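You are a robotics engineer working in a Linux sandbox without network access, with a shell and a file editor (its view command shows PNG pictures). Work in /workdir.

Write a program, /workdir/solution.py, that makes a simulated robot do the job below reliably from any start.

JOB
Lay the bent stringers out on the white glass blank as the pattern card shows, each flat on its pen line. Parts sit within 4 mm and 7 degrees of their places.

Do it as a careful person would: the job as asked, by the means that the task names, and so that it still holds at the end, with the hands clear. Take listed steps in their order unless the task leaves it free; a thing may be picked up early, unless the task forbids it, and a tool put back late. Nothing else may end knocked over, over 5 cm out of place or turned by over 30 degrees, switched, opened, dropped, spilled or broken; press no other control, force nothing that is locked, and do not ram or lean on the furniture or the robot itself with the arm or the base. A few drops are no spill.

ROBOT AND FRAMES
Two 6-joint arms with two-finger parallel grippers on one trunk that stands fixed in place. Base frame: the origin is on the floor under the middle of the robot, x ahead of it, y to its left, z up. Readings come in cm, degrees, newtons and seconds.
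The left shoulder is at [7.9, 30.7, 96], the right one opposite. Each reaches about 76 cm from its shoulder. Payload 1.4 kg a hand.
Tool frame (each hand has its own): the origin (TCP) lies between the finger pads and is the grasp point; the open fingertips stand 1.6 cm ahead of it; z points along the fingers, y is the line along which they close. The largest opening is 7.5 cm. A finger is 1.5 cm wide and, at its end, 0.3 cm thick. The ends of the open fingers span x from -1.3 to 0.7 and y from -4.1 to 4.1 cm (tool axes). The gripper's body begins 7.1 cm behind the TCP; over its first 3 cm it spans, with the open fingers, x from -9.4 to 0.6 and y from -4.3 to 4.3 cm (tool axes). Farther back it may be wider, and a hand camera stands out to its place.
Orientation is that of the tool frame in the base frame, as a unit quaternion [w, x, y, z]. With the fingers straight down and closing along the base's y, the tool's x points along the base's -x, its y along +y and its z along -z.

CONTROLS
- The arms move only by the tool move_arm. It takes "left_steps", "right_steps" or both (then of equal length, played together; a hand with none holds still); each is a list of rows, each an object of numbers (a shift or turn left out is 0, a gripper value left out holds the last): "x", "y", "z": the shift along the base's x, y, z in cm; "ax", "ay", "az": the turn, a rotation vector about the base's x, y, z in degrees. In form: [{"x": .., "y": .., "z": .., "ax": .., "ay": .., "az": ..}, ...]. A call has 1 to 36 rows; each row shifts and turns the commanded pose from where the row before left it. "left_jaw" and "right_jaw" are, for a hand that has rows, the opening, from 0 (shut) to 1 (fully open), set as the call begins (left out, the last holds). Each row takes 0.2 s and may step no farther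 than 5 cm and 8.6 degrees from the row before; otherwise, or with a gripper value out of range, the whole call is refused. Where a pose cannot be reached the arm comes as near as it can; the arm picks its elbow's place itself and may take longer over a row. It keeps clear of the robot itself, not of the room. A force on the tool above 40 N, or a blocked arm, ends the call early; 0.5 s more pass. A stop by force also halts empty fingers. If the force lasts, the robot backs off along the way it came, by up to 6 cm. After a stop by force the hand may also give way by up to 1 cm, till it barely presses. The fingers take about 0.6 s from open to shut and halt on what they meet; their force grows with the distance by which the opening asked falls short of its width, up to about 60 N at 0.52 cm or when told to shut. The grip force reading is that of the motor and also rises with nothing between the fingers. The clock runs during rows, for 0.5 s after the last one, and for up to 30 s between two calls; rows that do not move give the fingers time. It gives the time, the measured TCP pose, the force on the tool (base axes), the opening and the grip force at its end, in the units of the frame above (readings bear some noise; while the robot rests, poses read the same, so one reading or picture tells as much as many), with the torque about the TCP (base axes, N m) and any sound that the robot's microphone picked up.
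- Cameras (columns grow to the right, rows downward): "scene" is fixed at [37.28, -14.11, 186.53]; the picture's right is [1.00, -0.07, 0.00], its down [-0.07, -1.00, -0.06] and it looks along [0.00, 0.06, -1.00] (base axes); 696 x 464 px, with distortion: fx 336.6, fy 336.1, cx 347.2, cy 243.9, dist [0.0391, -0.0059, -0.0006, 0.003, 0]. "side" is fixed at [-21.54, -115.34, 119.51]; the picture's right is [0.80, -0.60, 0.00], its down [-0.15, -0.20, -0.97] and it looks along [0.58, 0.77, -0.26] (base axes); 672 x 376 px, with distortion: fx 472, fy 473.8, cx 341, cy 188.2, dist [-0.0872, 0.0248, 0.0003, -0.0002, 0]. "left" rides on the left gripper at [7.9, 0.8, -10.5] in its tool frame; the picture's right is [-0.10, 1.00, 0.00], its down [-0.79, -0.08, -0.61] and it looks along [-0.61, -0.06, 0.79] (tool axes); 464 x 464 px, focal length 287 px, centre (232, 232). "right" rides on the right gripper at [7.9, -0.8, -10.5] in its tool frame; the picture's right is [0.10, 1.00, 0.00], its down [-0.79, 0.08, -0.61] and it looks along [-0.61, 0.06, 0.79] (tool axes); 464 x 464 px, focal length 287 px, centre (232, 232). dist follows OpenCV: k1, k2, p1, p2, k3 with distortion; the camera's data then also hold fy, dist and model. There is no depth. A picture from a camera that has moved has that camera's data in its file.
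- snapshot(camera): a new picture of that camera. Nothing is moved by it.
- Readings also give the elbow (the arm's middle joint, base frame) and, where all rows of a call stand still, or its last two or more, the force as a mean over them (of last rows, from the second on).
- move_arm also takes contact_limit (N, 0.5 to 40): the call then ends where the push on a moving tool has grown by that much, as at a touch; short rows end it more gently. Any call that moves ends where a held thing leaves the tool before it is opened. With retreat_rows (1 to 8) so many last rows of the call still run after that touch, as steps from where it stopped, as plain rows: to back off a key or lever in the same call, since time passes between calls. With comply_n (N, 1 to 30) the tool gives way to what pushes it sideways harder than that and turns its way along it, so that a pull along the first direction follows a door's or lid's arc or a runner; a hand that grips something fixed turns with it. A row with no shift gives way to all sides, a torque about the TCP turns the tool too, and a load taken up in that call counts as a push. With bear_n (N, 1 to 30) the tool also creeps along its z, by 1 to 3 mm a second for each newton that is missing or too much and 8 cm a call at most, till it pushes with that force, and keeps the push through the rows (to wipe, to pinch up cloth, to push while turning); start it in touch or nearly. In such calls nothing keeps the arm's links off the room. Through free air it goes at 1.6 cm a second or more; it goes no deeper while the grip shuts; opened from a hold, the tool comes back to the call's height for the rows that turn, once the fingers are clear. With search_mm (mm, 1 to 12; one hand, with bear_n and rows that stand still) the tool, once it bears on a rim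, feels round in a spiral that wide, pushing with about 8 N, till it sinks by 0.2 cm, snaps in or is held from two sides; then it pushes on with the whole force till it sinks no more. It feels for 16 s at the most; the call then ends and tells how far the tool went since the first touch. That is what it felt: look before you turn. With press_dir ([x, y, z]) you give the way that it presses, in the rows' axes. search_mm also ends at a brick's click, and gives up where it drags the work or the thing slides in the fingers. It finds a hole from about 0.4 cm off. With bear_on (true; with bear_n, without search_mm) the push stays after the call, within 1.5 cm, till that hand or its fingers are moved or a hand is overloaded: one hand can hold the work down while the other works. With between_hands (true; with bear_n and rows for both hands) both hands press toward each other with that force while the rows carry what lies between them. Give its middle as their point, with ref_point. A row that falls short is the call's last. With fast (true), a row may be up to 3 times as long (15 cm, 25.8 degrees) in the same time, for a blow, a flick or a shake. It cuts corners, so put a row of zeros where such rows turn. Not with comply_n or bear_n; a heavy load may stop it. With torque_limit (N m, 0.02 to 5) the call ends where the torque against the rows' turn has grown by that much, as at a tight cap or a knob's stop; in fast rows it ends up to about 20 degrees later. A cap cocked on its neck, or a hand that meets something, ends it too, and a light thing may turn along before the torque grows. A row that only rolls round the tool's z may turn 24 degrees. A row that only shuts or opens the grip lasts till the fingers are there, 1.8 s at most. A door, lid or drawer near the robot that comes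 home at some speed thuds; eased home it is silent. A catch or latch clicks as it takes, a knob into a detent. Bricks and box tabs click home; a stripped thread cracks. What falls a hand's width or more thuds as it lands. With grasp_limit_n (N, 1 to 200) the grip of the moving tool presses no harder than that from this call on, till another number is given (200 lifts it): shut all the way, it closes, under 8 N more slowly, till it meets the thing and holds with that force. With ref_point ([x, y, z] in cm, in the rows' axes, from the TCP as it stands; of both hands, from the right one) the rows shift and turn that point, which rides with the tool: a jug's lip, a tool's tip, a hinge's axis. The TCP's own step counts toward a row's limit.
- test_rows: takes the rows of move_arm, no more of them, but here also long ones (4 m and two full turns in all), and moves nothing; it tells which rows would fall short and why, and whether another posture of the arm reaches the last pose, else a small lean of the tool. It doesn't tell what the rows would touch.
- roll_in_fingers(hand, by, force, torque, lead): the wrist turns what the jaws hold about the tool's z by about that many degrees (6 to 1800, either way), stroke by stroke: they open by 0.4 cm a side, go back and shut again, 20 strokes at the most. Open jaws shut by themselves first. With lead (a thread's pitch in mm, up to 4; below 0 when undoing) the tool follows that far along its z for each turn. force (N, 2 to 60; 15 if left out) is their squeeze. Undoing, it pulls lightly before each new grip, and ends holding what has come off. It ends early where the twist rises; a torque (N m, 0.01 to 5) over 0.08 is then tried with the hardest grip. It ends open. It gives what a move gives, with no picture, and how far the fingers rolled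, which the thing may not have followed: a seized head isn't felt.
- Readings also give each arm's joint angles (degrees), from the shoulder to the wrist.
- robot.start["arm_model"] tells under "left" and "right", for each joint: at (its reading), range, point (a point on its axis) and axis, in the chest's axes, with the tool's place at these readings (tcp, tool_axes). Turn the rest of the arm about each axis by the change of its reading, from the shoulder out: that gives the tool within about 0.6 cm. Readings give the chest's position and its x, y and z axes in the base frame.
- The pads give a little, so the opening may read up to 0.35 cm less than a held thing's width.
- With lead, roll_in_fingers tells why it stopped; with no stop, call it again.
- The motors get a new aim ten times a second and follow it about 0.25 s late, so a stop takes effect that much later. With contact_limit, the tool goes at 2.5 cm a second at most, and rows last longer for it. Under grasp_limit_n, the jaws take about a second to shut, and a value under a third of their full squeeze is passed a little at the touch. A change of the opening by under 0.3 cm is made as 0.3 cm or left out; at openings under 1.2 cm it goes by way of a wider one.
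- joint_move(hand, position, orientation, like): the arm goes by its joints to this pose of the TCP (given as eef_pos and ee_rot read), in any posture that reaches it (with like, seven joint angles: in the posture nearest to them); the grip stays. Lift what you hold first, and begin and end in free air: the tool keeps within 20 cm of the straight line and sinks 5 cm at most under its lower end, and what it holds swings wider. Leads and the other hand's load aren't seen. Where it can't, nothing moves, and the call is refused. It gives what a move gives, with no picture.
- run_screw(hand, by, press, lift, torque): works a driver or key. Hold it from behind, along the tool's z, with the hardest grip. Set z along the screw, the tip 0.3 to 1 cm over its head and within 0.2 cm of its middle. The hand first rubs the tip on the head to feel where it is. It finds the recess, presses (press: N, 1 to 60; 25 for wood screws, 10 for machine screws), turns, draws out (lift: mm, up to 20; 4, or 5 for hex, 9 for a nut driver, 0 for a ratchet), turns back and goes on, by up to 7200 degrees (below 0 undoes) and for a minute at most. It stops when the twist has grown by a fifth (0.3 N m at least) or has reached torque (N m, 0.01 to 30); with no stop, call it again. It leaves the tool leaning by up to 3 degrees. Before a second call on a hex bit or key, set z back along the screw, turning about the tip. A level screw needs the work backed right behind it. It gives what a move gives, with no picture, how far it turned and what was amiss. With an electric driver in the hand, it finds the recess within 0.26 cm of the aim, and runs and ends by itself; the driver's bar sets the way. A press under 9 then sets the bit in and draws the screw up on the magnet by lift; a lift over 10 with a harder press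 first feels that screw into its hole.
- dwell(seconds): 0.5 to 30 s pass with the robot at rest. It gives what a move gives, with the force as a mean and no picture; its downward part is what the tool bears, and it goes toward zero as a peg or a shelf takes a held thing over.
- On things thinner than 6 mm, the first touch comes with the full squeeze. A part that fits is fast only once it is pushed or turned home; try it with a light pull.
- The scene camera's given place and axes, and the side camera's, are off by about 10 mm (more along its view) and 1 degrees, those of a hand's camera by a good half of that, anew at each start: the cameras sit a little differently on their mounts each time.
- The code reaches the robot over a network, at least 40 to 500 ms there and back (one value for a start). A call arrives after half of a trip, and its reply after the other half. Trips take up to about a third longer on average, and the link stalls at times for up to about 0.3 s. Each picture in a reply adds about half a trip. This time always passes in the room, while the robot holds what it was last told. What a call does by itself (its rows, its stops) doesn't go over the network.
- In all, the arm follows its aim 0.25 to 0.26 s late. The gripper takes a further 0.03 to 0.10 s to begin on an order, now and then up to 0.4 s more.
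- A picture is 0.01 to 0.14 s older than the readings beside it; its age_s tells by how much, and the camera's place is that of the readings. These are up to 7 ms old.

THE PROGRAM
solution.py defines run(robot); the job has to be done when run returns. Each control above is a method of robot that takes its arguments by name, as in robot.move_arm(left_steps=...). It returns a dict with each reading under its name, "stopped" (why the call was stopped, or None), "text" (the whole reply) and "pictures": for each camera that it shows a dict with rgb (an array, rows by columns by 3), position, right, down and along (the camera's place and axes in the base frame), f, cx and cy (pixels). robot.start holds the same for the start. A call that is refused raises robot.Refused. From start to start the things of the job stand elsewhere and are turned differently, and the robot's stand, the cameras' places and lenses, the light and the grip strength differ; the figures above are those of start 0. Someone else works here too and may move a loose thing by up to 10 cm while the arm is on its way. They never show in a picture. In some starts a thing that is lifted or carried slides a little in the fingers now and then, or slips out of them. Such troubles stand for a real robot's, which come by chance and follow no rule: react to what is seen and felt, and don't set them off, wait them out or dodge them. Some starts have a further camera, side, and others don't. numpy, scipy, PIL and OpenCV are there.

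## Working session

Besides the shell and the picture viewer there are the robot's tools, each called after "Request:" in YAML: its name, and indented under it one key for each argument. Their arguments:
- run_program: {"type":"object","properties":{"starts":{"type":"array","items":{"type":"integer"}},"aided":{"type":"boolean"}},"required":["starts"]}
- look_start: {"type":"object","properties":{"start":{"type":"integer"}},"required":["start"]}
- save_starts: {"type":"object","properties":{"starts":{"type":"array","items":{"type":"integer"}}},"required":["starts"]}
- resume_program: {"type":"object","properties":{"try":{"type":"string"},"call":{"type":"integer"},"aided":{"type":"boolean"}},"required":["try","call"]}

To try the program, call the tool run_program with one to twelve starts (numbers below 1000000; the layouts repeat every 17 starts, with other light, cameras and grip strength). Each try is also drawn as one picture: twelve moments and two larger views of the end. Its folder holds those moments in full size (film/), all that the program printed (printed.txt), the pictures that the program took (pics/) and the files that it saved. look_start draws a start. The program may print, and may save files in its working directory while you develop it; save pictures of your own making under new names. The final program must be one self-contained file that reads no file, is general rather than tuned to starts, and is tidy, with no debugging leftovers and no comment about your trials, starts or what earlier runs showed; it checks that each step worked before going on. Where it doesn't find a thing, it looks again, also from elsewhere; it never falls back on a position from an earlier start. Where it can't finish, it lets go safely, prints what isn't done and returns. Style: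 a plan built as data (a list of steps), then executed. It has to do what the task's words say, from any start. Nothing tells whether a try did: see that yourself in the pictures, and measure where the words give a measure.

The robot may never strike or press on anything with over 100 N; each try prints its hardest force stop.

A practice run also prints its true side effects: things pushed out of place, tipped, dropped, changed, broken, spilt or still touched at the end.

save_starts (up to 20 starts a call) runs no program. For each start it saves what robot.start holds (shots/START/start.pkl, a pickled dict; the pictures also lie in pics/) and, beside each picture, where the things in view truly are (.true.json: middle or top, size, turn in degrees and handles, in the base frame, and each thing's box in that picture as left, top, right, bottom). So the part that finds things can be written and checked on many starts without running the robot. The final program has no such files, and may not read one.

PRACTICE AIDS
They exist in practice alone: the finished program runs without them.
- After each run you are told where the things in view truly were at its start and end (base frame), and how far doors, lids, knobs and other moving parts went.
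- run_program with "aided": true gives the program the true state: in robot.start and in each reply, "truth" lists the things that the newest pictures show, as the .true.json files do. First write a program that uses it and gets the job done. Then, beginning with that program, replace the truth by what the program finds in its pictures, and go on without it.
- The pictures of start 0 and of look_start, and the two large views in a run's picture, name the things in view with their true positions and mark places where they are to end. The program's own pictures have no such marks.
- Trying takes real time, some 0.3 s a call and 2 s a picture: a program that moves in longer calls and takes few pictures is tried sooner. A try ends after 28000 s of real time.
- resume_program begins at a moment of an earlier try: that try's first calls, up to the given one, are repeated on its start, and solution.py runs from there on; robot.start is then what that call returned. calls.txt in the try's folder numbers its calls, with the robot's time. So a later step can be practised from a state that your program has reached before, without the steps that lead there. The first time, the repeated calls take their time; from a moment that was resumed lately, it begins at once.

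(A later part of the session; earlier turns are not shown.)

```bash
cd /workdir/dev && cat p6_grasp.py p5_arm.py
```

```text
# ------------------------------------------------------ planning the grasps

OPENINGS, LET_GO = (1.7, 1.2), 1.3
DEEPEST, DROP, HOVER = 0.42, 0.12, 4.5
Move = namedtuple("Move", "cost part goal hand tool opening pressed grip")


def finger_profile(z):
    """The finger's back edge, front edge and thickness at a tool z."""
    return [np.interp(-z, -FINGER[:, 0], FINGER[:, k]) for k in (1, 2, 3)]


def underside(opening, margin):
    """Points on the lower surface of the space that the fingers sweep as they shut, grown by a margin."""
    points = []
    for z in (TIP, 1.3, 0.9, 0.4, -0.4):
        back, front, thick = finger_profile(z)
        half = opening / 2 + thick + margin
        points += [(x, y, z) for x in np.linspace(back - margin, front + margin, 6 if z == TIP else 2)
                   for y in np.linspace(-half, half, 9)]
    return np.array(points)


def headroom(tools, points, relief):
    """How far each tool pose can sink before one of the points meets the relief."""
    P = apply(tools, points)
    return (P[..., 2] - relief.height(P)).min(-1)


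def clearance(tools, opening, P):
    """For each tool pose, the distance of rods through the points P from the space that the fingers sweep."""
    x, y, z = apply(inv(tools), np.vstack([P, np.zeros(3)])).transpose(2, 0, 1)
    back, front, thick = finger_profile(z)
    return np.max([back - x, x - front, abs(y) - opening / 2 - thick, z - TIP], 0).min(1) - ROD


def points_near(part, others):
    P = np.vstack([other.points() for other in others] + [np.zeros((0, 3))])
    return P[line_distance(P[:, :2], part.line()[:, :2]) < 2.5]


class Grasps:
    """The ways to pinch a part across one of its legs, with what each is likely to cost."""

    def __init__(self, part, others, relief, misses):
        self.part, self.card = part, relief.card
        found = [self.on_leg(leg, opening, points_near(part, others), relief)
                 for leg in range(len(part.shape) - 1) for opening in OPENINGS]
        self.cost, self.tools, self.openings, self.pressed, self.grips = (np.concatenate(a) for a in zip(*found))
        for miss in misses:
            self.cost += 1.5 * (np.linalg.norm(self.tools[:, :3, 3] - miss[:3, 3], axis=1) < 1.2)
        self.reach = {hand: self.reach_cost(hand, self.tools) for hand in SIDE}

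    def on_leg(self, leg, opening, obstacles, relief):
        line = self.part.line()
        a, b = line[leg], line[leg + 1]
        length = np.linalg.norm(b - a)
        t, way, pitch, roll = np.array(list(itertools.product(
            np.linspace(0.7, length - 0.7, round(length / 0.35) - 2), (1, -1),
            np.radians(np.arange(-40, 41, 10)), np.radians([0, 15, -15])))).T
        u, spots = way[:, None] * unit(b - a), a + t[:, None] * unit(b - a)
        y = Rotation.from_rotvec(u * roll[:, None]).apply(units(np.cross((0, 0, -1.0), u)))
        down = np.cross(u, y)
        z = Rotation.from_rotvec(y * pitch[:, None]).apply(down)
        R = np.stack([np.cross(y, z), y, z], 2)
        corner = np.c_[-0.55 * np.sign(pitch), 0 * t, TIP + 0 * t]
        tools = poses_of(R, spots - (R @ corner[..., None])[..., 0])
        sure, likely = (headroom(tools, underside(opening, margin), relief) for margin in (0.25, -0.1))
        pressed = likely < DEEPEST + 0.15
        depth = np.where(pressed, likely, DEEPEST)
        tools = raised(tools, -depth)
        own = np.delete(along_lines([line], 0.2, 0)[0], along_lines([line], 0.2, 0)[2] == leg, 0)
        free = clearance(tools, opening, np.vstack([obstacles, own]))
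        middle = apply(inv(tools), line.mean(0, keepdims=True))[:, 0]
        lean = np.arccos(-z[:, 2])
        cost = (2.5 * lean ** 2 + 1.5 * pitch ** 2 + 3 * abs(roll) + 0.12 * np.linalg.norm(middle, axis=1) + 0.2 * (middle[:, 0] < 0)
                + 5 * np.clip(0.8 - free, 0, 1) ** 2 + 3 * np.clip(depth + 0.1 - sure - 0.15 * pressed, 0, 0.6)
                + 10 * np.clip(0.08 - depth, 0, 1) + 0.5 * np.clip(1.2 - np.minimum(t, length - t), 0, 1)
                + 0.5 * (opening < OPENINGS[0]))
        keep = (free > 0.1) & (depth > -0.12) & (lean < 0.8)
        grips = poses_of(np.stack([u, y, down], 2), spots)
        return cost[keep], tools[keep], np.full(keep.sum(), opening), pressed[keep], grips[keep]

    def reach_cost(self, hand, tools):
        above = raised(tools, HOVER)
        margin = np.minimum(ik(hand, tools)[1], ik(hand, above)[1])
        cost, near = np.full(len(tools), np.inf), margin > 0.1
        if near.any():
            free = np.min([room(hand, T[near], OPENINGS[0], self.card) for T in (tools, above)], 0)
            cost[near] = np.where(free > 0.6, 12 * np.clip(0.35 - margin[near], 0, 1) ** 2 + 0.5 * np.clip(2.5 - free, 0, 2) ** 2, np.inf)
        return cost

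    def best(self, goals, others):
        """The cheapest move that lays the part down as one of the goals (parts), or None."""
        moves = []
        for goal, hand in itertools.product(goals, SIDE):
            some = np.flatnonzero(np.isfinite(self.reach[hand]))
            if len(some):
                lays = goal.T @ inv(self.part.T) @ self.tools[some]
                cost = (self.cost[some] + self.reach[hand][some] + self.reach_cost(hand, lays)
                        + 2.5 * np.arccos(np.clip(-lays[:, 2, 2], -1, 1)) ** 2 + 6 * lays[:, 2, 1] ** 2)
                cost[(clearance(lays, LET_GO, points_near(goal, others)) < 0.2) | (lays[:, 2, 2] > -0.65)] = np.inf
                k = some[cost.argmin()]
                moves.append(Move(cost.min(), self.part, goal, hand, self.tools[k], self.openings[k], self.pressed[k], self.grips[k]))
        return cheapest(moves)


def cheapest(moves):
    return min((move for move in moves if move and move.cost < np.inf), key=lambda move: move.cost, default=None)


def ways_to_lie(part, line):
    """The poses, as parts, in which a part covers a level polyline without being turned over."""
    goals = []
    for order in (line, line[::-1]):
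        T = rigid_fit(part.shape, order)
        if abs(apply(T, part.shape) - order).max() < 0.2 and T[2, 2] * part.T[2, 2] > 0:
            goals.append(Part(part.kind, T))
    return goals


def misfit(part, line):
    """How far a part is from lying on a polyline: the shift of its middle (cm) and its turn (degrees)."""
    def apart(goal):
        middle = pose(None, (part.shape.min(0) + part.shape.max(0)) / 2)
        return gap(part.T @ middle, goal.T @ middle)

    return min(map(apart, ways_to_lie(part, line)), key=lambda g: g[0] + g[1] / 15, default=(np.inf, np.inf))


def parking_places(part, relief, allowed, count=150):
    """Random level poses, among the allowed ones, in which the part would rest firmly; the nearest first."""
    random, goals = np.random.default_rng(0), []
    upright = pose(rx(0 if part.T[2, 2] > 0 else np.pi))
    for x, y, turn in random.uniform((-13, -46, -np.pi), (12, 46, np.pi), (2500, 3)):
        T = relief.table @ planar(x, y, turn, 0) @ upright
        P = apply(T, np.vstack([part.shape, part.samples]))
        heights = relief.height(P)
        around = relief.height(P + np.array([[[0.5, 0.5, 0]], [[0.5, -0.5, 0]], [[-0.5, 0.5, 0]], [[-0.5, -0.5, 0]]]))
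        if (around.max() < min(heights.max() + 0.12, TABLE + 2.5) and apply(inv(relief.table), P)[:, 0].min() > 2 - TABLE_FRONT
                and overhang(P[heights > heights.max() - 0.12], P.mean(0)) < -0.45 and allowed(P)):
            goals.append(Part(part.kind, raised(T, heights.max() + ROD - T[2, 3])))
            if len(goals) == count:
                break
    return sorted(goals, key=lambda goal: np.linalg.norm(goal.T[:2, 3] - (part.T[:2, 3] + relief.table[:2, 3]) / 2))


# ---------------------------------------------------------- moving the blank

LEAN, LIFT, INSET = math.radians(30), 3.0, 5.0


def squared(B):
    """The blank's pose with those of its axes that lie nearest to the robot's."""
    return B @ pose(rz(wrap(4 * heading(B)) / 4 - heading(B)))


def blank_grid(step):
    return flat(list(itertools.product(np.linspace(-BLANK_HALF, BLANK_HALF, round(2 * BLANK_HALF / step) + 1), repeat=2)))


def beyond_blank(B, P):
    """How far points lie outside the blank's outline; below zero inside."""
    return abs(apply(inv(B), P)[:, :2]).max(1) - BLANK_HALF


def resting_blank(x, y, turn, relief):
    """The pose in which the blank comes to rest with its middle there, or None if it would rock or slope much."""
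    P = apply(planar(x, y, turn, 0), blank_grid(0.45))
    P[:, 2] = np.where(apply(inv(relief.table), P)[:, 0] > 0.5 - TABLE_FRONT, relief.height(P, relief.fixed), TABLE - 5)
    rows = np.c_[P[:, :2] - (x, y), np.ones(len(P))]
    planes = np.array([linprog((dx, dy, 1), -rows, -P[:, 2], bounds=(None, None)).x for dx in (-1.2, 1.2) for dy in (-1.2, 1.2)])
    a, b, z = planes.mean(0)
    if np.ptp(planes[:, :2], axis=0).max() > 0.025 or math.hypot(a, b) > 0.14:
        return None
    return pose(rot((b, -a, 0)) @ rz(turn), (x, y, z)) @ pose(None, (0, 0, BLANK_THICK))


def blank_hold(B, hand, pitch, out=0.0):
    """The tool's pose that leans outward and sets its outer fingertip against the foot of the blank's side."""
    s, B = SIDE[hand], squared(B)
    R = B[:3, :3] @ rx(-s * LEAN) @ ry(pitch) @ DOWN
    return pose(R, apply(B, (0, s * (BLANK_HALF + out), -BLANK_THICK)) - R @ (-0.55 * np.sign(pitch), s * JAW / 2, TIP))


def hold_pitch(hand, places, card):
    """The least pitch of the tool with which a hand can hold and lift the blank at all these places, or None."""
    for pitch in np.radians([0, -12, 12, -24]):
        tools = np.array([raised(blank_hold(B, hand, pitch, out), up) for B in places for out in (1, -INSET) for up in (0, LIFT + 2)])
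        if ik(hand, tools)[1].min() > 0.06 and room(hand, tools, JAW, card).min() > 0.3:
            return pitch
    return None


# -------------------------------------------------------------------- arms

CAMERA_PLACE = np.array([7.9, 0.0, -10.45])
BEAM = np.array([[-20.0, -42.0, 78.0], [16.2, 42.0, 85.0]])


def box_distance(P, low, high):
    return np.linalg.norm(np.maximum(np.maximum(low - P, P - high), 0), axis=-1)


def room(hand, tools, opening, card, load=np.zeros((0, 3))):
    """For each tool pose, the least distance of the wrist, the hand and its load from the card, the beam and the table."""
    w = opening / 2
    balls = np.array([[-1.8, w + 1.5, -5.2, 3.0], [-1.8, -w - 1.5, -5.2, 3.0], [-1.8, 2.3, -8.3, 3.0], [-1.8, -2.3, -8.3, 3.0],
                      [-7.0, 2.3, -8.3, 3.0], [-7.0, -2.3, -8.3, 3.0], [8.4, 0.8 * SIDE[hand], -11.3, 2.3],
                      [3.0, 0.0, -12.5, 1.5], [-CRANK, 0.0, -12.5, 3.2], [-CRANK, 0.0, -17.0, 3.5],
                      [-0.8, w + 0.3, -1.8, 1.7], [-0.8, -w - 0.3, -1.8, 1.7], *flat(load)])
    a = ik(hand, tools)[0]
    forearm = Rotation.from_euler("ZY", np.c_[a[:, 0], a[:, 1:4].sum(1)]).as_matrix()
    wrist = apply(tools, [(-CRANK, 0, -HAND)]) + np.stack([7.0 * forearm[..., 0], WRIST * forearm[..., 2]], 1)
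    centres, radii = np.concatenate([wrist, apply(tools, balls[:, :3])], 1), np.r_[3.9, 4.0, balls[:, 3]]
    on_card = apply(inv(card @ pose(ry(CARD_LEAN))), centres)
    gaps = np.min([box_distance(on_card, (0, -CARD_HALF, -5), (30, CARD_HALF, CARD_HEIGHT)),
                   box_distance(centres, *BEAM), card[0, 3] + 14.0 - centres[..., 0]], 0)
    return np.minimum((gaps - radii).min(1), (centres[:, :12, 2] - radii[:12]).min(1) - TABLE - 1.0)


def fingertips(opening):
    return np.array([(x, y * (opening / 2 + 0.27), TIP) for x in (-0.55, 0.55) for y in (-1, 1)])


def row(a, b):
    """The move_arm row that leads from pose a to pose b."""
    values = np.r_[b[:3, 3] - a[:3, 3], np.degrees(rotvec(b[:3, :3] @ a[:3, :3].T))]
    return dict(zip(("x", "y", "z", "ax", "ay", "az"), map(float, values)))


def rows_between(a, b, step, turn):
    far, angle = gap(a, b)
    return int(max(far / step, angle / turn)) + 1


def joint_path(hand, a, b):
    """Joint angles on the way from a to b, without a, a row apart."""
    probe = [fk(hand, a + (b - a) * t) for t in np.linspace(0, 1, 9)]
    rows = np.max([np.divide(gap(p, q), (3.3, 7.5)) for p, q in zip(probe, probe[1:])])
    return [a + (b - a) * t for t in np.linspace(0, 1, int(rows * 8) + 2)[1:]]


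class Trouble(Exception):
    """A step did not work."""


def play(paths, opening=None, **options):
    """Commands each arm's poses together, a row each."""
    robot = next(iter(paths)).robot
    if opening is not None:
        options.update({arm.hand + "_jaw": opening / JAW for arm in paths})
    for first in range(0, max(map(len, paths.values())), 36):
        ways = {arm: [arm.command] + path[first:first + 36] for arm, path in paths.items()}
        reply = robot.move_arm(**{arm.hand + "_steps": [row(a, b) for a, b in zip(way, way[1:])]
                                  for arm, way in ways.items()}, **options)
        for arm, way in ways.items():
            arm.read(reply)
            arm.command = arm.reading if reply["stopped"] else way[-1]
        if reply["stopped"]:
            raise Trouble(f"the arm stopped: {reply['stopped']}")


def slide(goals, step, still=1, **options):
    """Takes each arm straight to its commanded pose."""
    count = max(rows_between(arm.command, goal, step, 5.0) for arm, goal in goals.items())
    play({arm: [between(arm.command, goal, min(k / count, 1)) for k in range(1, count + still + 1)]
          for arm, goal in goals.items()}, **options)


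class Arm:
    """One arm. It is aimed with true tool poses, which the world's model turns into what the joints must read."""

    CLEAR = TABLE + 4.4

    def __init__(self, robot, world, hand):
        self.robot, self.world, self.hand = robot, world, hand
        self.read(robot.start)
        self.command = self.reading
        self.error, self.load = np.eye(4), np.zeros((0, 3))
        self.rest = pose(rz(0.8 * SIDE[hand]) @ DOWN, (21.0, 46.0 * SIDE[hand], 96.0))

    def read(self, reply):
        self.reading = read_pose(reply, self.hand)
        self.joints = ik(self.hand, self.reading)[0]
        self.opening = reply[self.hand + "_width"]
        self.force = np.array(reply[self.hand + "_contact_force"])

    def tool(self):
        return self.error @ self.world.tool(self.hand, self.joints)

    def aim(self, T):
        return self.world.reading_for(self.hand, inv(self.error) @ T)

    def jaws(self, opening, **options):
        play({self: [self.command] * 2}, opening, **options)

    def slide(self, T, step=1.5, **options):
        """Goes straight to a true pose."""
        slide({self: self.aim(T)}, step, **options)

    def nudge(self, T, step=1.0, **options):
        """Changes the command by what the tool lacks of a true pose, so that the joints' friction is made up for."""
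        goal = self.aim(T)
        turn = goal[:3, :3] @ self.reading[:3, :3].T
        slide({self: pose(turn @ self.command[:3, :3], self.command[:3, 3] + goal[:3, 3] - self.reading[:3, 3])}, step, **options)

    def settle(self, T, tolerance, tries=4):
        """Nudges the tool until it is at a true pose."""
        for _ in range(tries):
            far, angle = gap(self.tool(), T)
            if far < tolerance and angle < 12 * tolerance:
                break
            self.nudge(T)

    def cleared(self, T, opening=JAW):
        """The pose, raised if need be so that the fingers and their load pass over all that lies on the table."""
        return raised(T, max(0, self.CLEAR - apply(T, np.vstack([fingertips(opening), self.load]))[:, 2].min()))

    def room(self, tools, opening=JAW):
        return room(self.hand, np.array(tools), opening, self.world.card(), self.load)

    def route(self, goal, opening):
        """Poses on a way that keeps the hand clear of the room, by way of a high pose if need be."""
        a, b = ik(self.hand, self.command)[0], ik(self.hand, goal)[0]
        wanted = min(2.5, self.room([self.command, goal], opening).min() - 0.3)
        drawn_in = np.radians([-5, 5, -5, 0])
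        ways = [[a, b]] + [[a, np.r_[(a[0] + b[0]) / 2, np.radians(high), 0, (a[5] + b[5]) / 2], b]
                           for high in ((25, 5, -35), (10, 0, -25), (0, 0, -10), (-10, 5, -2))]
        best = None
        for way in ways + [[a, np.r_[a[0], drawn_in, a[5]], np.r_[b[0], drawn_in, b[5]], b]]:
            path = [self.cleared(fk(self.hand, q), opening) for p, r in zip(way, way[1:]) for q in joint_path(self.hand, p, r)]
            lack = wanted - self.room(path, opening).min()
            if best is None or lack < best[0]:
                best = lack, path
            if lack <= 0:
                break
        path = [self.command] + best[1] + [goal]
        return [between(p, q, (k + 1) / n) for p, q in zip(path, path[1:])
                for n in [rows_between(p, q, 4.6, 8.4)] for k in range(n)]

    def travel(self, T, opening=None, onward=None):
        """Goes through free air to a true pose, and from there straight onward to another."""
        if gap(self.cleared(self.tool(), self.opening), self.tool())[0] > 0.6:
            self.slide(self.cleared(self.tool(), self.opening), still=0)
        self.error = np.eye(4)
        path = self.route(self.aim(T), opening or self.opening)
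        goal = path[-1] if onward is None else self.aim(onward)
        play({self: path + [between(path[-1], goal, t) for t in ((1, 1) if onward is None else (0, 0.4, 0.8, 1, 1))]}, opening)
        if gap(self.reading, goal)[0] > 3:
            self.command = self.reading
            raise Trouble(f"the {self.hand} arm fell short")

    def look_pose(self, target, distance, azimuth):
        """A free pose that shows the target, as near as may be to the given distance and direction."""
        R = rz(azimuth) @ LOOK_TURNS
        T = poses_of(R, target - (R @ (CAMERA_PLACE + distance * LOOK_SCALES * unit([-0.42, 0, 0.91]))[..., None])[..., 0])
        return next(iter(T[(ik(self.hand, T)[1] > 0.12) & (T[:, 2, 3] > 81) & (self.room(T) > 2.5)]), None)

    def picture(self):
        picture = self.robot.snapshot(camera=self.hand)["pictures"][self.hand]
        return hand_view(picture, self.hand, self.opening, self.world.nominal[self.hand])


LOOK_CHOICES = sorted(itertools.product(np.radians(np.arange(-180, 180, 15)), np.radians([0, 10, -10, 20, -20, -30]),
                                        np.radians([0, 12, -12, 24, -24]), (1, 0.85, 1.15)),
                      key=lambda c: abs(c[0]) + 2 * abs(c[1]) + 2.5 * abs(c[2]) + 2 * abs(c[3] - 1))
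LOOK_TURNS = np.array([rz(yaw) @ ry(pitch) @ rx(roll) @ DOWN for yaw, pitch, roll, _ in LOOK_CHOICES])
LOOK_SCALES = np.array(LOOK_CHOICES)[:, 3:]
```

```bash
cd /workdir/dev && cat p1_model.py p3_world.py
```

```text
# ------------------------------------------------- the things of the job

TABLE, TABLE_FRONT, TABLE_HALF = 74.0, 18.3, 54.5
ROD = 0.1
BLANK_HALF, BLANK_THICK = 11.2, 0.6
MAT_HALF, MAT_THICK = 13.0, 0.2
SLAB_HALF, SLAB_THICK, RIB_HEIGHT = (11.2, 10.8), 1.0, 0.7
RIBS = [[(x, 0, 0.3, 9.5) for x in (-8.5, -4.7, -0.9, 3.8, 8.6)],
        [(x, 0, 0.3, 9.5) for x in (-9.1, -6.6, -4.1)] + [(x, -4.75, 0.3, 5.25) for x in (0, 3.6)]
        + [(5.0, y, 4.0, 0.2) for y in (3.18, 3.98, 7.98, 8.78)]]
CARD_HALF, CARD_HEIGHT, CARD_LEAN = 21.0, 29.7, math.radians(15)


def flat(points, z=0.0):
    points = np.asarray(points, float)
    return np.c_[points, np.full(len(points), z)]


def rectangle(hx, hy, z=0.0, centre=(0, 0)):
    """Closed outline, anticlockwise."""
    return flat(np.array([[hx, hy], [-hx, hy], [-hx, -hy], [hx, -hy], [hx, hy]]) + centre, z)


def pen_lines():
    """The pattern of the card in the blank's frame: (kind, polyline)."""
    lines = []
    for quarter in range(4):
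        turn = rz(quarter * np.pi / 2)
        for kind, c in (("black", 3.6), ("red", 6.0)):
            lines.append((kind, flat([[10.4, c], [c, c], [c, 10.4]]) @ turn.T))
    for s in (1, -1):
        lines.append(("green", s * flat([[-1.4, 10.4], [-1.4, 5.8], [1.4, 5.8], [1.4, 10.4]])))
        lines.append(("orange", s * flat([[-2, -4], [-2, 2.2], [0.4, 2.2]])))
        lines.append(("blue", s * flat([[-10.4, 1], [-8.8, -1], [-7.2, 1], [-5.6, -1], [-4, 1]])))
    return lines


PATTERN = pen_lines()


def along_lines(lines, step, margin):
    """Evenly spaced points on polylines, with their directions and the number of their leg."""
    points, ways, legs = [], [], []
    for line in lines:
        for a, b in zip(line, line[1:]):
            length = np.linalg.norm(b - a)
            t = np.linspace(margin, length - margin, max(2, round((length - 2 * margin) / step) + 1))
            points.append(a + t[:, None] * unit(b - a))
            ways.append(np.tile(unit(b - a), (len(t), 1)))
            legs.append(np.full(len(t), len(legs)))
    return np.vstack(points), np.vstack(ways), np.concatenate(legs)


# ------------------------------------ where the cameras and large things are

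JAW, TIP = 7.5, 1.58
FINGER = np.array([(TIP, -0.55, 0.55, 0.27), (-0.7, -2.1, 0.8, 0.5), (-3.0, -3.8, 1.0, 1.1), (-6.6, -6.4, 1.4, 2.0)])
PLANAR = [2, 3, 4]


def finger_outline(side, opening):
    """Convex pieces of one finger in the tool frame."""
    rings = [[(x, side * (opening / 2 + y), z) for x in (back, front) for y in (0, thick)]
             for z, back, front, thick in FINGER]
    return [np.array(a + b) for a, b in zip(rings, rings[1:])]


def fill_hull(mask, uv):
    hull = cv2.convexHull(np.round(np.clip(uv, -2000, 2000) * 8).astype(np.int32))
    cv2.fillConvexPoly(mask, hull, 1, shift=3)


class Thing:
    """A large thing with straight edges that the cameras find their bearings by."""

    def __init__(self, T, free, spread, outline, contrast):
        self.base, self.free, self.spread, self.rim = T, free, np.array(spread, float), outline
        self.outline, self.contrast = along_lines([outline], 0.8, 0.6)[:2], contrast
        self.pen, self.ribs, self.index, self.facing = None, [], None, np.array([0, 0, 1.0])

    def marks(self, eye):
        """What shows from an eye in the thing's frame: (points, ways, band's span or None, contrast, weight)."""
        side_shows = ((eye - self.outline[0]) * np.cross(self.outline[1], self.facing)).sum(1) > 0
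        marks = [(*self.outline, None, self.contrast, 0.5 if self.ribs else 0.3 - 0.15 * side_shows)]
        if self.pen is not None:
            marks.append((*self.pen, np.zeros(3), 0.03, 1.0))
        if self.ribs:
            P, ways, _ = along_lines([rectangle(hx, hy, RIB_HEIGHT / 2, (x, y)) for x, y, hx, hy in self.ribs], 0.9, 0.25)
            facing = ((eye - P) * np.cross(ways, (0, 0, 1))).sum(1) > 1.0
            marks.append((P[facing], ways[facing], np.array([0, 0, RIB_HEIGHT]), 0.12, 0.7))
        return marks


class World:
    """A Kalman filter over both arms' joint errors, their cameras' mounts and the large things' poses."""

    ARM_SPREAD = np.r_[np.radians([0.55, 0.6, 0.8, 3, 1.6, 2.5]), 0, 0.0006, 0.0005, 0.007, 0.006, 0,
                       [0.01] * 3, 0.45, 0.45, 0.7, [0.12] * 3] + 1e-6
    SAG = np.array([0, 0.0013, 0.0002, 0.0065, 0.0045, 0])
    PLAY = np.radians([0.08, 0.08, 0.1, 0.15, 0.2, 0.2])

    def __init__(self, mounts):
        self.nominal = mounts
        self.things = {}
        self.arm = {"left": np.arange(21), "right": 21 + np.arange(21)}
        self.tips = {}
        self.spread = np.r_[self.ARM_SPREAD, self.ARM_SPREAD]
        self.x, self.P = np.zeros(42), np.diag(self.spread ** 2)

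    def put(self, name, thing):
        """Adds a thing, or forgets all that was known of its pose."""
        if name in self.things:
            thing.index = self.things[name].index
        else:
            thing.index = len(self.x) + np.arange(len(thing.free))
            self.x, self.P, self.spread = (np.pad(a, (0, len(thing.free))) for a in (self.x, self.P, self.spread))
        self.x[thing.index], self.P[thing.index], self.P[:, thing.index] = 0, 0, 0
        self.P[thing.index, thing.index], self.spread[thing.index] = thing.spread ** 2, thing.spread
        self.things[name] = thing

    def pose(self, name, x=None):
        thing, change = self.things[name], np.zeros(6)
        change[thing.free] = (self.x if x is None else x)[thing.index]
        return thing.base @ twist(change)

    def middle(self):
        return (self.pose("left")[:2, 3] + self.pose("right")[:2, 3]) / 2

    def card(self):
        """The card's pose; until it has been seen, the nearest that it could have."""
        if "card" in self.things:
            return self.pose("card")
        return planar(*(self.middle() + (14, 0) if self.things else (48, -8)), 0, TABLE)

    def mount(self, hand, x=None):
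        return self.nominal[hand] @ twist((self.x if x is None else x)[self.arm[hand][12:18]])

    def errors(self, hand, a, x=None):
        """By how much the joints truly differ from their readings a, and the shift that the arm's zeroing adds."""
        e = (self.x if x is None else x)[self.arm[hand]]
        shift = fk(hand, ZEROED[hand])[:3, 3] - fk(hand, ZEROED[hand] + e[:6])[:3, 3] + e[18:]
        return e[:6] + (self.SAG + e[6:12]) * added_load(hand, a), shift

    def tool(self, hand, a, x=None):
        """The true pose of the tool at the joint readings a."""
        turns, shift = self.errors(hand, a, x)
        return shifted(fk(hand, a + turns), shift)

    def reading_for(self, hand, T):
        """The pose that the arm reads when its tool is truly at T."""
        turns, shift = self.errors(hand, ik(hand, T)[0])
        a = ik(hand, shifted(T, -shift))[0]
        return fk(hand, a - self.errors(hand, a - turns)[0])

    def camera_model(self, view, x):
        """The camera's pose by the joints, its change with the state, and the spread that play adds."""
        points, axes, _ = links(view.hand, view.joints)
        T = self.tool(view.hand, view.joints, x) @ self.mount(view.hand, x)
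        joints = np.vstack([axes.T, np.cross(points, axes).T])
        points, axes, tool = links(view.hand, ZEROED[view.hand])
        zeroing = np.vstack([np.zeros((3, 6)), np.cross(axes, tool[:3, 3] - points).T])
        A = np.zeros((6, len(x)))
        A[:, self.arm[view.hand]] = np.hstack([joints - zeroing, joints * added_load(view.hand, view.joints),
                                               adjoint(T), np.eye(6)[:, 3:]])
        play = np.hstack([joints * self.PLAY * view.slack, adjoint(T) * np.r_[[0.0005] * 3, [0.03] * 3]])
        back = np.linalg.inv(adjoint(T))
        return T, A, back @ play @ play.T @ back.T

    def hide_fingers(self, view, margin):
        mask = np.zeros(view.log.shape, np.uint8)
        mount = self.mount(view.hand)
        for side in (1, -1):
            for piece in finger_outline(side, view.opening):
                fill_hull(mask, view.project(piece, mount))
        body = [(x, y, z) for x in (-9, 1.4) for y in (-1, 1) for z in (-5.7, -9.0)]
        fill_hull(mask, view.project(np.array(body) * (1, 2.6 + view.opening / 2, 1), mount))
        view.hidden = cv2.dilate(mask, cv2.getStructuringElement(cv2.MORPH_ELLIPSE, (2 * margin + 1,) * 2))

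    def covered(self, name, P, eye):
        """Whether the blank or a slab lies between the eye and points of a lower thing."""
        hidden = np.zeros(len(P), bool)
        for other in self.things:
            if other != name and (other == "blank" or other in SIDE and name in ("mat", "card")):
                T = inv(self.pose(other))
                Q, E = apply(T, P), apply(T, eye)
                through = Q + (E - Q) * (-Q[:, 2:] / (E[2] - Q[:, 2:]))
                hidden |= (Q[:, 2] < -0.2) & (np.minimum(abs(through[:, :2]).max(1), abs(Q[:, :2]).max(1)) < 11.7)
        return hidden

    def edges(self, view, name, T, thing_pose, reach_of):
        """Looks for a thing's marks near where they should show; also counts its outline's and other marks that should."""
        found, due = [], np.zeros(2, int)
        for local, ways, span, contrast, weight in self.things[name].marks(apply(inv(thing_pose), T[:3, 3])):
            P, ways = apply(thing_pose, local), ways @ thing_pose[:3, :3].T
            far = np.linalg.norm(P - T[:3, 3], axis=1)
            show = (sample(view.blind, view.project(P, T), 1, True) == 0) & ((P - T[:3, 3]) @ T[:3, 2] > 3) & (far < 55)
            show &= ~self.covered(name, P, T[:3, 3])
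            if not show.any():
                continue
            local, P, ways, weight = local[show], P[show], ways[show], (weight * show)[show]
            normal = Across(view, P, ways, 0, T).normal
            reach = reach_of(pixel_jacobian(view, T, P, normal))
            if span is None:
                depth = np.clip(reach / 2, 3, 20).astype(int)
                cut = Across(view, P, ways, int(reach.max() + depth.max() / 2) + 2, T)
                sums = cut.sums(view.log, view.blind)
                response = cut.window(sums, -3, -1) - cut.window(sums, 1, 3)
                allowed = (response > contrast) & (cut.window(sums, -depth, -1) - cut.window(sums, 1, depth) > contrast)
                weight = weight * np.minimum(1, 5 / depth)
            else:
                width = abs(((view.project(P + span / 2, T) - view.project(P - span / 2, T)) * normal).sum(1))
                cut = Across(view, P, ways, int(min(reach.max(), 12) + width.max() / 2) + 5, T)
                least, response = cut.band(cut.sums(-view.log, view.blind), width)
                allowed = (least > contrast) & (reach < 12)[:, None]
                weight = weight * np.minimum(1, 3 / (width + 0.1))
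            offset, height = cut.peaks(response, allowed, reach)
            ok = height > 0
            sort = np.full(len(P), int(span is not None))
            due[sort[0]] += len(P)
            found.append(np.c_[local, cut.uv + cut.normal * offset[:, None], cut.normal, weight, reach, sort][ok])
        return (np.vstack(found) if found else np.zeros((0, 10))), due

    def equations(self, view, x, own, seen, narrowing, scale=0.6):
        """The normal equations of one view over the state and the view's own small error."""
        n = len(x)
        T, A, play = self.camera_model(view, x)
        T = T @ twist(own)
        H, g, fit = np.zeros((n + 6, n + 6)), np.zeros(n + 6), {}
        H[n:, n:] = np.linalg.inv(play)
        g[n:] = H[n:, n:] @ own
        for name, (E, due) in seen.items():
            P = apply(self.pose(name, x), E[:, :3])
            r = ((view.project(P, T) - E[:, 3:5]) * E[:, 5:7]).sum(1)
            w = E[:, 7] ** 2 / (1 + (r / np.maximum(E[:, 8] / narrowing, scale)) ** 2) ** 2
            J, G = pixel_jacobian(view, T, P, E[:, 5:7]), self.relative(name, x, T, A)
            H += G.T @ (J.T @ (J * w[:, None])) @ G
            g += G.T @ (J.T @ (w * r))
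            fit[name] = np.bincount(E[abs(r) < 1.2, 9].astype(int), minlength=2), due
        return H, g, fit

    def relative(self, name, x, T, A):
        """How a thing moves against the camera when the state and the view's own error change."""
        G = -np.hstack([A, adjoint(T)])
        G[:, self.things[name].index] += adjoint(self.pose(name, x))[:, self.things[name].free]
        return G

    def settle(self, view, x, own, seen, narrowings):
        """Solves for the state and the view's own error from the edges seen."""
        n = len(x)
        prior = np.pad(np.linalg.inv(self.P), (0, 6))
        for narrowing in narrowings:
            H, g, fit = self.equations(view, x, own, seen, narrowing)
            step = np.linalg.solve(H + prior, -g - prior[:, :n] @ (x - self.x))
            x, own = x + step[:n], own + step[n:]
        return x, own, np.linalg.inv(H + prior), fit

    def follow(self, view):
        """Seeks the edges ever more narrowly, as the view's pose gets surer."""
        x, own, spread, _ = self.settle(view, self.x, np.zeros(6), {}, (1,))
        for _ in range(8):
            T, A, _ = self.camera_model(view, x)
            T, seen = T @ twist(own), {}
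            for name in self.things:
                G = self.relative(name, x, T, A)
                C = G @ spread @ G.T
                seen[name] = self.edges(view, name, T, self.pose(name, x),
                                        lambda J: np.clip(2.5 * np.sqrt(((J @ C) * J).sum(1)), 2.5, 60))
            x, own, settled, fit = self.settle(view, x, own, seen, (2, 4, 6))
            if all(len(E) == 0 or np.percentile(E[:, 8], 75) < 3 for E, _ in seen.values()):
                break
            spread = 0.2 * spread + settled
        return np.sum(list(fit.values()), (0, 2)), view.slack, x, own, seen

    def locate(self, view, learn=True, slacks=(1.0, 3.0, 7.0), rods=()):
        """Sets the view's true pose from the edges that no rod hides; gives each thing's (edges that fit, edges due)."""
        self.hide_fingers(view, 3 if view.hand in self.tips else 22)
        view.T, view.blind = self.camera_model(view, self.x)[0], view.hidden.copy()
        for line in rods:
            view.draw(view.blind, line, round(0.7 * view.f[0] / np.linalg.norm(line.mean(0) - view.T[:3, 3])))
        best = None
        for view.slack in slacks:
            found = self.follow(view)
            if best is None or found[0][0] > 1.1 * best[0][0] + 6:
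                best = found
            if best[0][0] >= 0.8 * best[0][1] - 6:
                break
        _, view.slack, x, own, view.seen = best
        x, view.own, settled, fit = self.settle(view, x, own, view.seen, (6,))
        view.T = self.camera_model(view, x)[0] @ twist(view.own)
        view.state = x, settled[:len(x), :len(x)]
        if learn:
            self.learn(view)
        return fit

    def learn(self, view):
        """Adopts the state that the view which was located last speaks for."""
        self.x, self.P = view.state

    def loosen(self, name, doubt):
        """Allows for a thing's having shifted by about so many cm."""
        index = self.things[name].index
        self.P[index, index] += (doubt * np.array([0.02, 0.02, 0.1, 1, 1, 0.2])) ** 2

    def adjust(self, views, scales=(0.6, 0.6, 0.6)):
        """Solves for the whole state anew from the views' edges and the fingertips, heeding misfits up to the scales."""
        n = len(self.x)
        for scale in scales:
            H = np.diag(self.spread ** -2.0)
            g = H @ self.x
            for hand, (view, uv) in self.tips.items():
                T, P = self.mount(hand), np.repeat(apex_points(view.opening), 2, 0)
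                normals = np.tile(np.eye(2), (2, 1))
                J = np.zeros((4, n))
                J[:, self.arm[hand][12:18]] = -pixel_jacobian(view, T, P, normals) @ adjoint(T) / 0.15
                H += J.T @ J
                g += J.T @ (view.project(P[::2], T) - uv).ravel() / 0.15
            parts = []
            for view in views:
                Hv, gv, _ = self.equations(view, self.x, view.own, view.seen, 6, scale)
                K = np.linalg.solve(Hv[n:, n:], np.c_[Hv[n:, :n], gv[n:]])
                H += Hv[:n, :n] - Hv[:n, n:] @ K[:, :n]
                g += gv[:n] - Hv[:n, n:] @ K[:, n]
                parts.append(K)
            step = np.linalg.solve(H, -g)
            self.x, self.P = self.x + step, np.linalg.inv(H)
            for view, K in zip(views, parts):
                view.own = view.own - K[:, n] - K[:, :n] @ step
        for view in views:
            view.T = self.camera_model(view, self.x)[0] @ twist(view.own)

    def measure_tips(self, views):
        """Finds both fingertips in one hand's views with open jaws, against the brightest ground there is."""
        tips = []
        for u, v in views[0].project(apex_points(views[0].opening), self.mount(views[0].hand)).astype(int):
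            crops = [view.rgb[v - 30:v + 30, u - 30:u + 30].astype(np.float32).mean(2) for view in views]
            tip = finger_apex(np.percentile(crops, 85, axis=0))
            if tip is None:
                return False
            tips.append(tip + (u - 30, v - 30))
        if not 110 < np.linalg.norm(tips[0] - tips[1]) < 205:
            return False
        self.tips[views[0].hand] = views[0], np.array(tips)
        return True

    def search(self, name, views, guesses):
        """Of several poses for a thing, the one whose outline shows best, and how well (0 to 1)."""
        local, ways = self.things[name].outline
        local, out = local[::2], np.cross(ways[::2], self.things[name].facing)
        guesses = np.array(guesses)
        P, out = apply(guesses, local), out @ guesses[:, :3, :3].transpose(0, 2, 1)
        total, count = np.zeros(P.shape[:2]), np.zeros(P.shape[:2])
        for view in views:
            inner, outer = view.project(P - 0.6 * out), view.project(P + 0.6 * out)
            step = sample(view.log, inner) - sample(view.log, outer)
            step[(sample(view.hidden, inner, 1, True) > 0) | (sample(view.hidden, outer, 1, True) > 0)] = np.nan
            step[self.covered(name, P.reshape(-1, 3), view.T[:3, 3]).reshape(step.shape)] = np.nan
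            total += np.nan_to_num(np.clip(step / self.things[name].contrast / 2, -0.3, 1))
            count += np.isfinite(step)
        scores = (total / (count + 0.5)).mean(1)
        return guesses[scores.argmax()], scores.max()


def apex_points(opening):
    """The front corners of the fingertips, as the camera sees them."""
    return np.array([[0.55, s * (opening / 2 + 0.19), 1.55] for s in (1, -1)])


def finger_apex(grey):
    """The top of the dark finger that stands up into a small picture."""
    ground, dark = np.median(grey[:12]), np.percentile(grey, 3)
    if ground < 1.6 * dark + 15:
        return None
    solid = cv2.morphologyEx((grey < (ground + dark) / 2).astype(np.uint8), cv2.MORPH_OPEN, np.ones((4, 4), np.uint8))
    count, labels = cv2.connectedComponents(solid)
    if count < 2 or not labels[-1].any():
        return None
    rows, columns = np.nonzero(labels == np.bincount(labels[-1][labels[-1] > 0]).argmax())
    v, u = rows.min(), round(columns[rows == rows.min()].mean())
    if v < 6 or v > len(grey) - 8 or not 8 < u < grey.shape[1] - 9:
        return None
    patch = grey[v - 5:v + 5, u - 7:u + 8]
    ground = np.median(patch[:2])
    cover = np.clip((ground - patch) / (ground - dark) * 1.2 - 0.1, 0, 1)
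    widths = np.maximum.accumulate(cover.sum(1))
    top = np.interp(2.0, widths + 1e-6 * np.arange(10), np.arange(10))
    weights = cover * np.clip(1.5 - abs(np.arange(10) - top - 1.0), 0, 1)[:, None]
    return np.array([u - 7 + weights.sum(0) @ np.arange(15) / weights.sum(), v - 5 + top])


def blank_at(T, spread=1.0, pen=True):
    thing = Thing(T, list(range(6)), [0.012, 0.012, 0.04 * spread, 2 * spread, 2 * spread, 0.15],
                  rectangle(BLANK_HALF, BLANK_HALF), 0.3)
    thing.pen = along_lines([line for _, line in PATTERN], 0.5, 0.35)[:2] if pen else None
    return thing


def slab_at(T, ribs=(), spread=1.0):
    thing = Thing(T, PLANAR, [0.04 * spread, 2 * spread, 2 * spread], rectangle(*SLAB_HALF), 0.3)
    thing.ribs = list(ribs)
    return thing


def mat_at(T):
    return Thing(T, PLANAR, [0.02, 0.4, 0.4], rectangle(MAT_HALF, MAT_HALF), 0.1)


def card_at(T):
    """The card's frame lies in the middle of its foot, with x away from the robot."""
    rim = np.array([[0, CARD_HALF, 9], [0, CARD_HALF, 0.1], [0, -CARD_HALF, 0.1], [0, -CARD_HALF, 9]])
    thing = Thing(T, PLANAR, [0.02, 0.5, 0.5], rim @ ry(CARD_LEAN).T, 0.3)
    thing.facing = -ry(CARD_LEAN)[:, 0]
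    return thing


def hand_view(picture, hand, opening, mount):
    view = View(picture)
    view.hand, view.opening, view.slack = hand, opening, 1.0
    view.joints = ik(hand, view.T @ inv(mount))[0]
    return view


def read_pose(reply, hand):
    q = reply[hand + "_ee_rot"]
    return pose(Rotation.from_quat([*q[1:], q[0]]).as_matrix(), reply[hand + "_eef_pos"])


def planar(x, y, turn, z):
    return pose(rz(turn), (x, y, z))


def best_marks(world, name, views, options):
    """Of several things that may lie there, the one whose marks the views bear out best."""
    def merit(thing):
        world.things[name] = thing
        counts = [world.edges(view, name, view.T, thing.base, lambda J: np.full(len(J), 2.5)) for view in views]
        return sum(len(E) - 0.3 * due.sum() for E, due in counts)

    before = world.things[name]
    best = max(options, key=merit)
    world.things[name] = before
    return best


def heading(T):
    return math.atan2(T[1, 0], T[0, 0])


def refine_search(world, name, views, reach, turns=(-5, -2.5, 0, 2.5, 5)):
    """Searches for a thing round its present pose, first coarsely and then finely: (pose, score)."""
    T = world.pose(name)
    for step in (1.0, 0.25):
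        guesses = [pose(rz(math.radians(t)) @ T[:3, :3], T[:3, 3] + (dx, dy, 0)) for t in turns
                   for dx in np.arange(-reach[0], reach[0] + 0.01, step)
                   for dy in np.arange(-reach[1], reach[1] + 0.01, step)]
        T, score = world.search(name, views, guesses)
        reach, turns = (1, 1), (-1.5, -0.7, 0, 0.7, 1.5)
    return T, score


def build_world(world, views):
    """Turns the rough outlines into the full model: pen lines, ribs, mat and card, and both arms' errors."""
    for hand in SIDE:
        world.measure_tips([view for view in views if view.hand == hand and view.opening > 7])
    world.adjust([])
    for doubt in (1.0, 0.5, 0.15):
        world.P = np.diag((doubt * world.spread) ** 2)
        for view in views:
            world.locate(view, learn=False, slacks=(1.0,))
            view.own = np.zeros(6)
        world.adjust(views, (60 * doubt, 30 * doubt, 15 * doubt, 4, 2, 1))
        if doubt > 0.2:
            for name, thing in world.things.items():
                T = refine_search(world, name, views, (6, 6))[0]
                thing.base = planar(*T[:2, 3], heading(T), thing.base[2, 3])
                world.put(name, thing)
    options = {"blank": [blank_at(world.pose("blank") @ pose(rz(q * np.pi / 2)), 0.15) for q in range(2)]}
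    for name in SIDE:
        options[name] = [slab_at(world.pose(name) @ pose(rz(q * np.pi / 2)), ribs, 0.15)
                         for ribs in RIBS for q in range(4)]
    for name, things in options.items():
        near = sorted(views, key=lambda view: -len(view.seen[name][0]))[:4]
        thing = best_marks(world, name, near, things)
        if name == "blank":
            thing.base = planar(*thing.base[:2, 3], heading(thing.base), TABLE + 0.85)
        world.put(name, thing)
    middle = world.middle()
    for name, make, centre, reach, z in (("mat", mat_at, middle, (8, 8), TABLE + MAT_THICK),
                                         ("card", card_at, middle + (17, 0), (7, 16), TABLE)):
        world.put(name, make(planar(*centre, 0, z)))
        T, score = refine_search(world, name, views, reach)
        if score > 0.12:
            world.put(name, make(T))
        else:
            del world.things[name]
    for learn in (True, False):
        for view in views:
            world.locate(view, learn)
        world.adjust(views)
```

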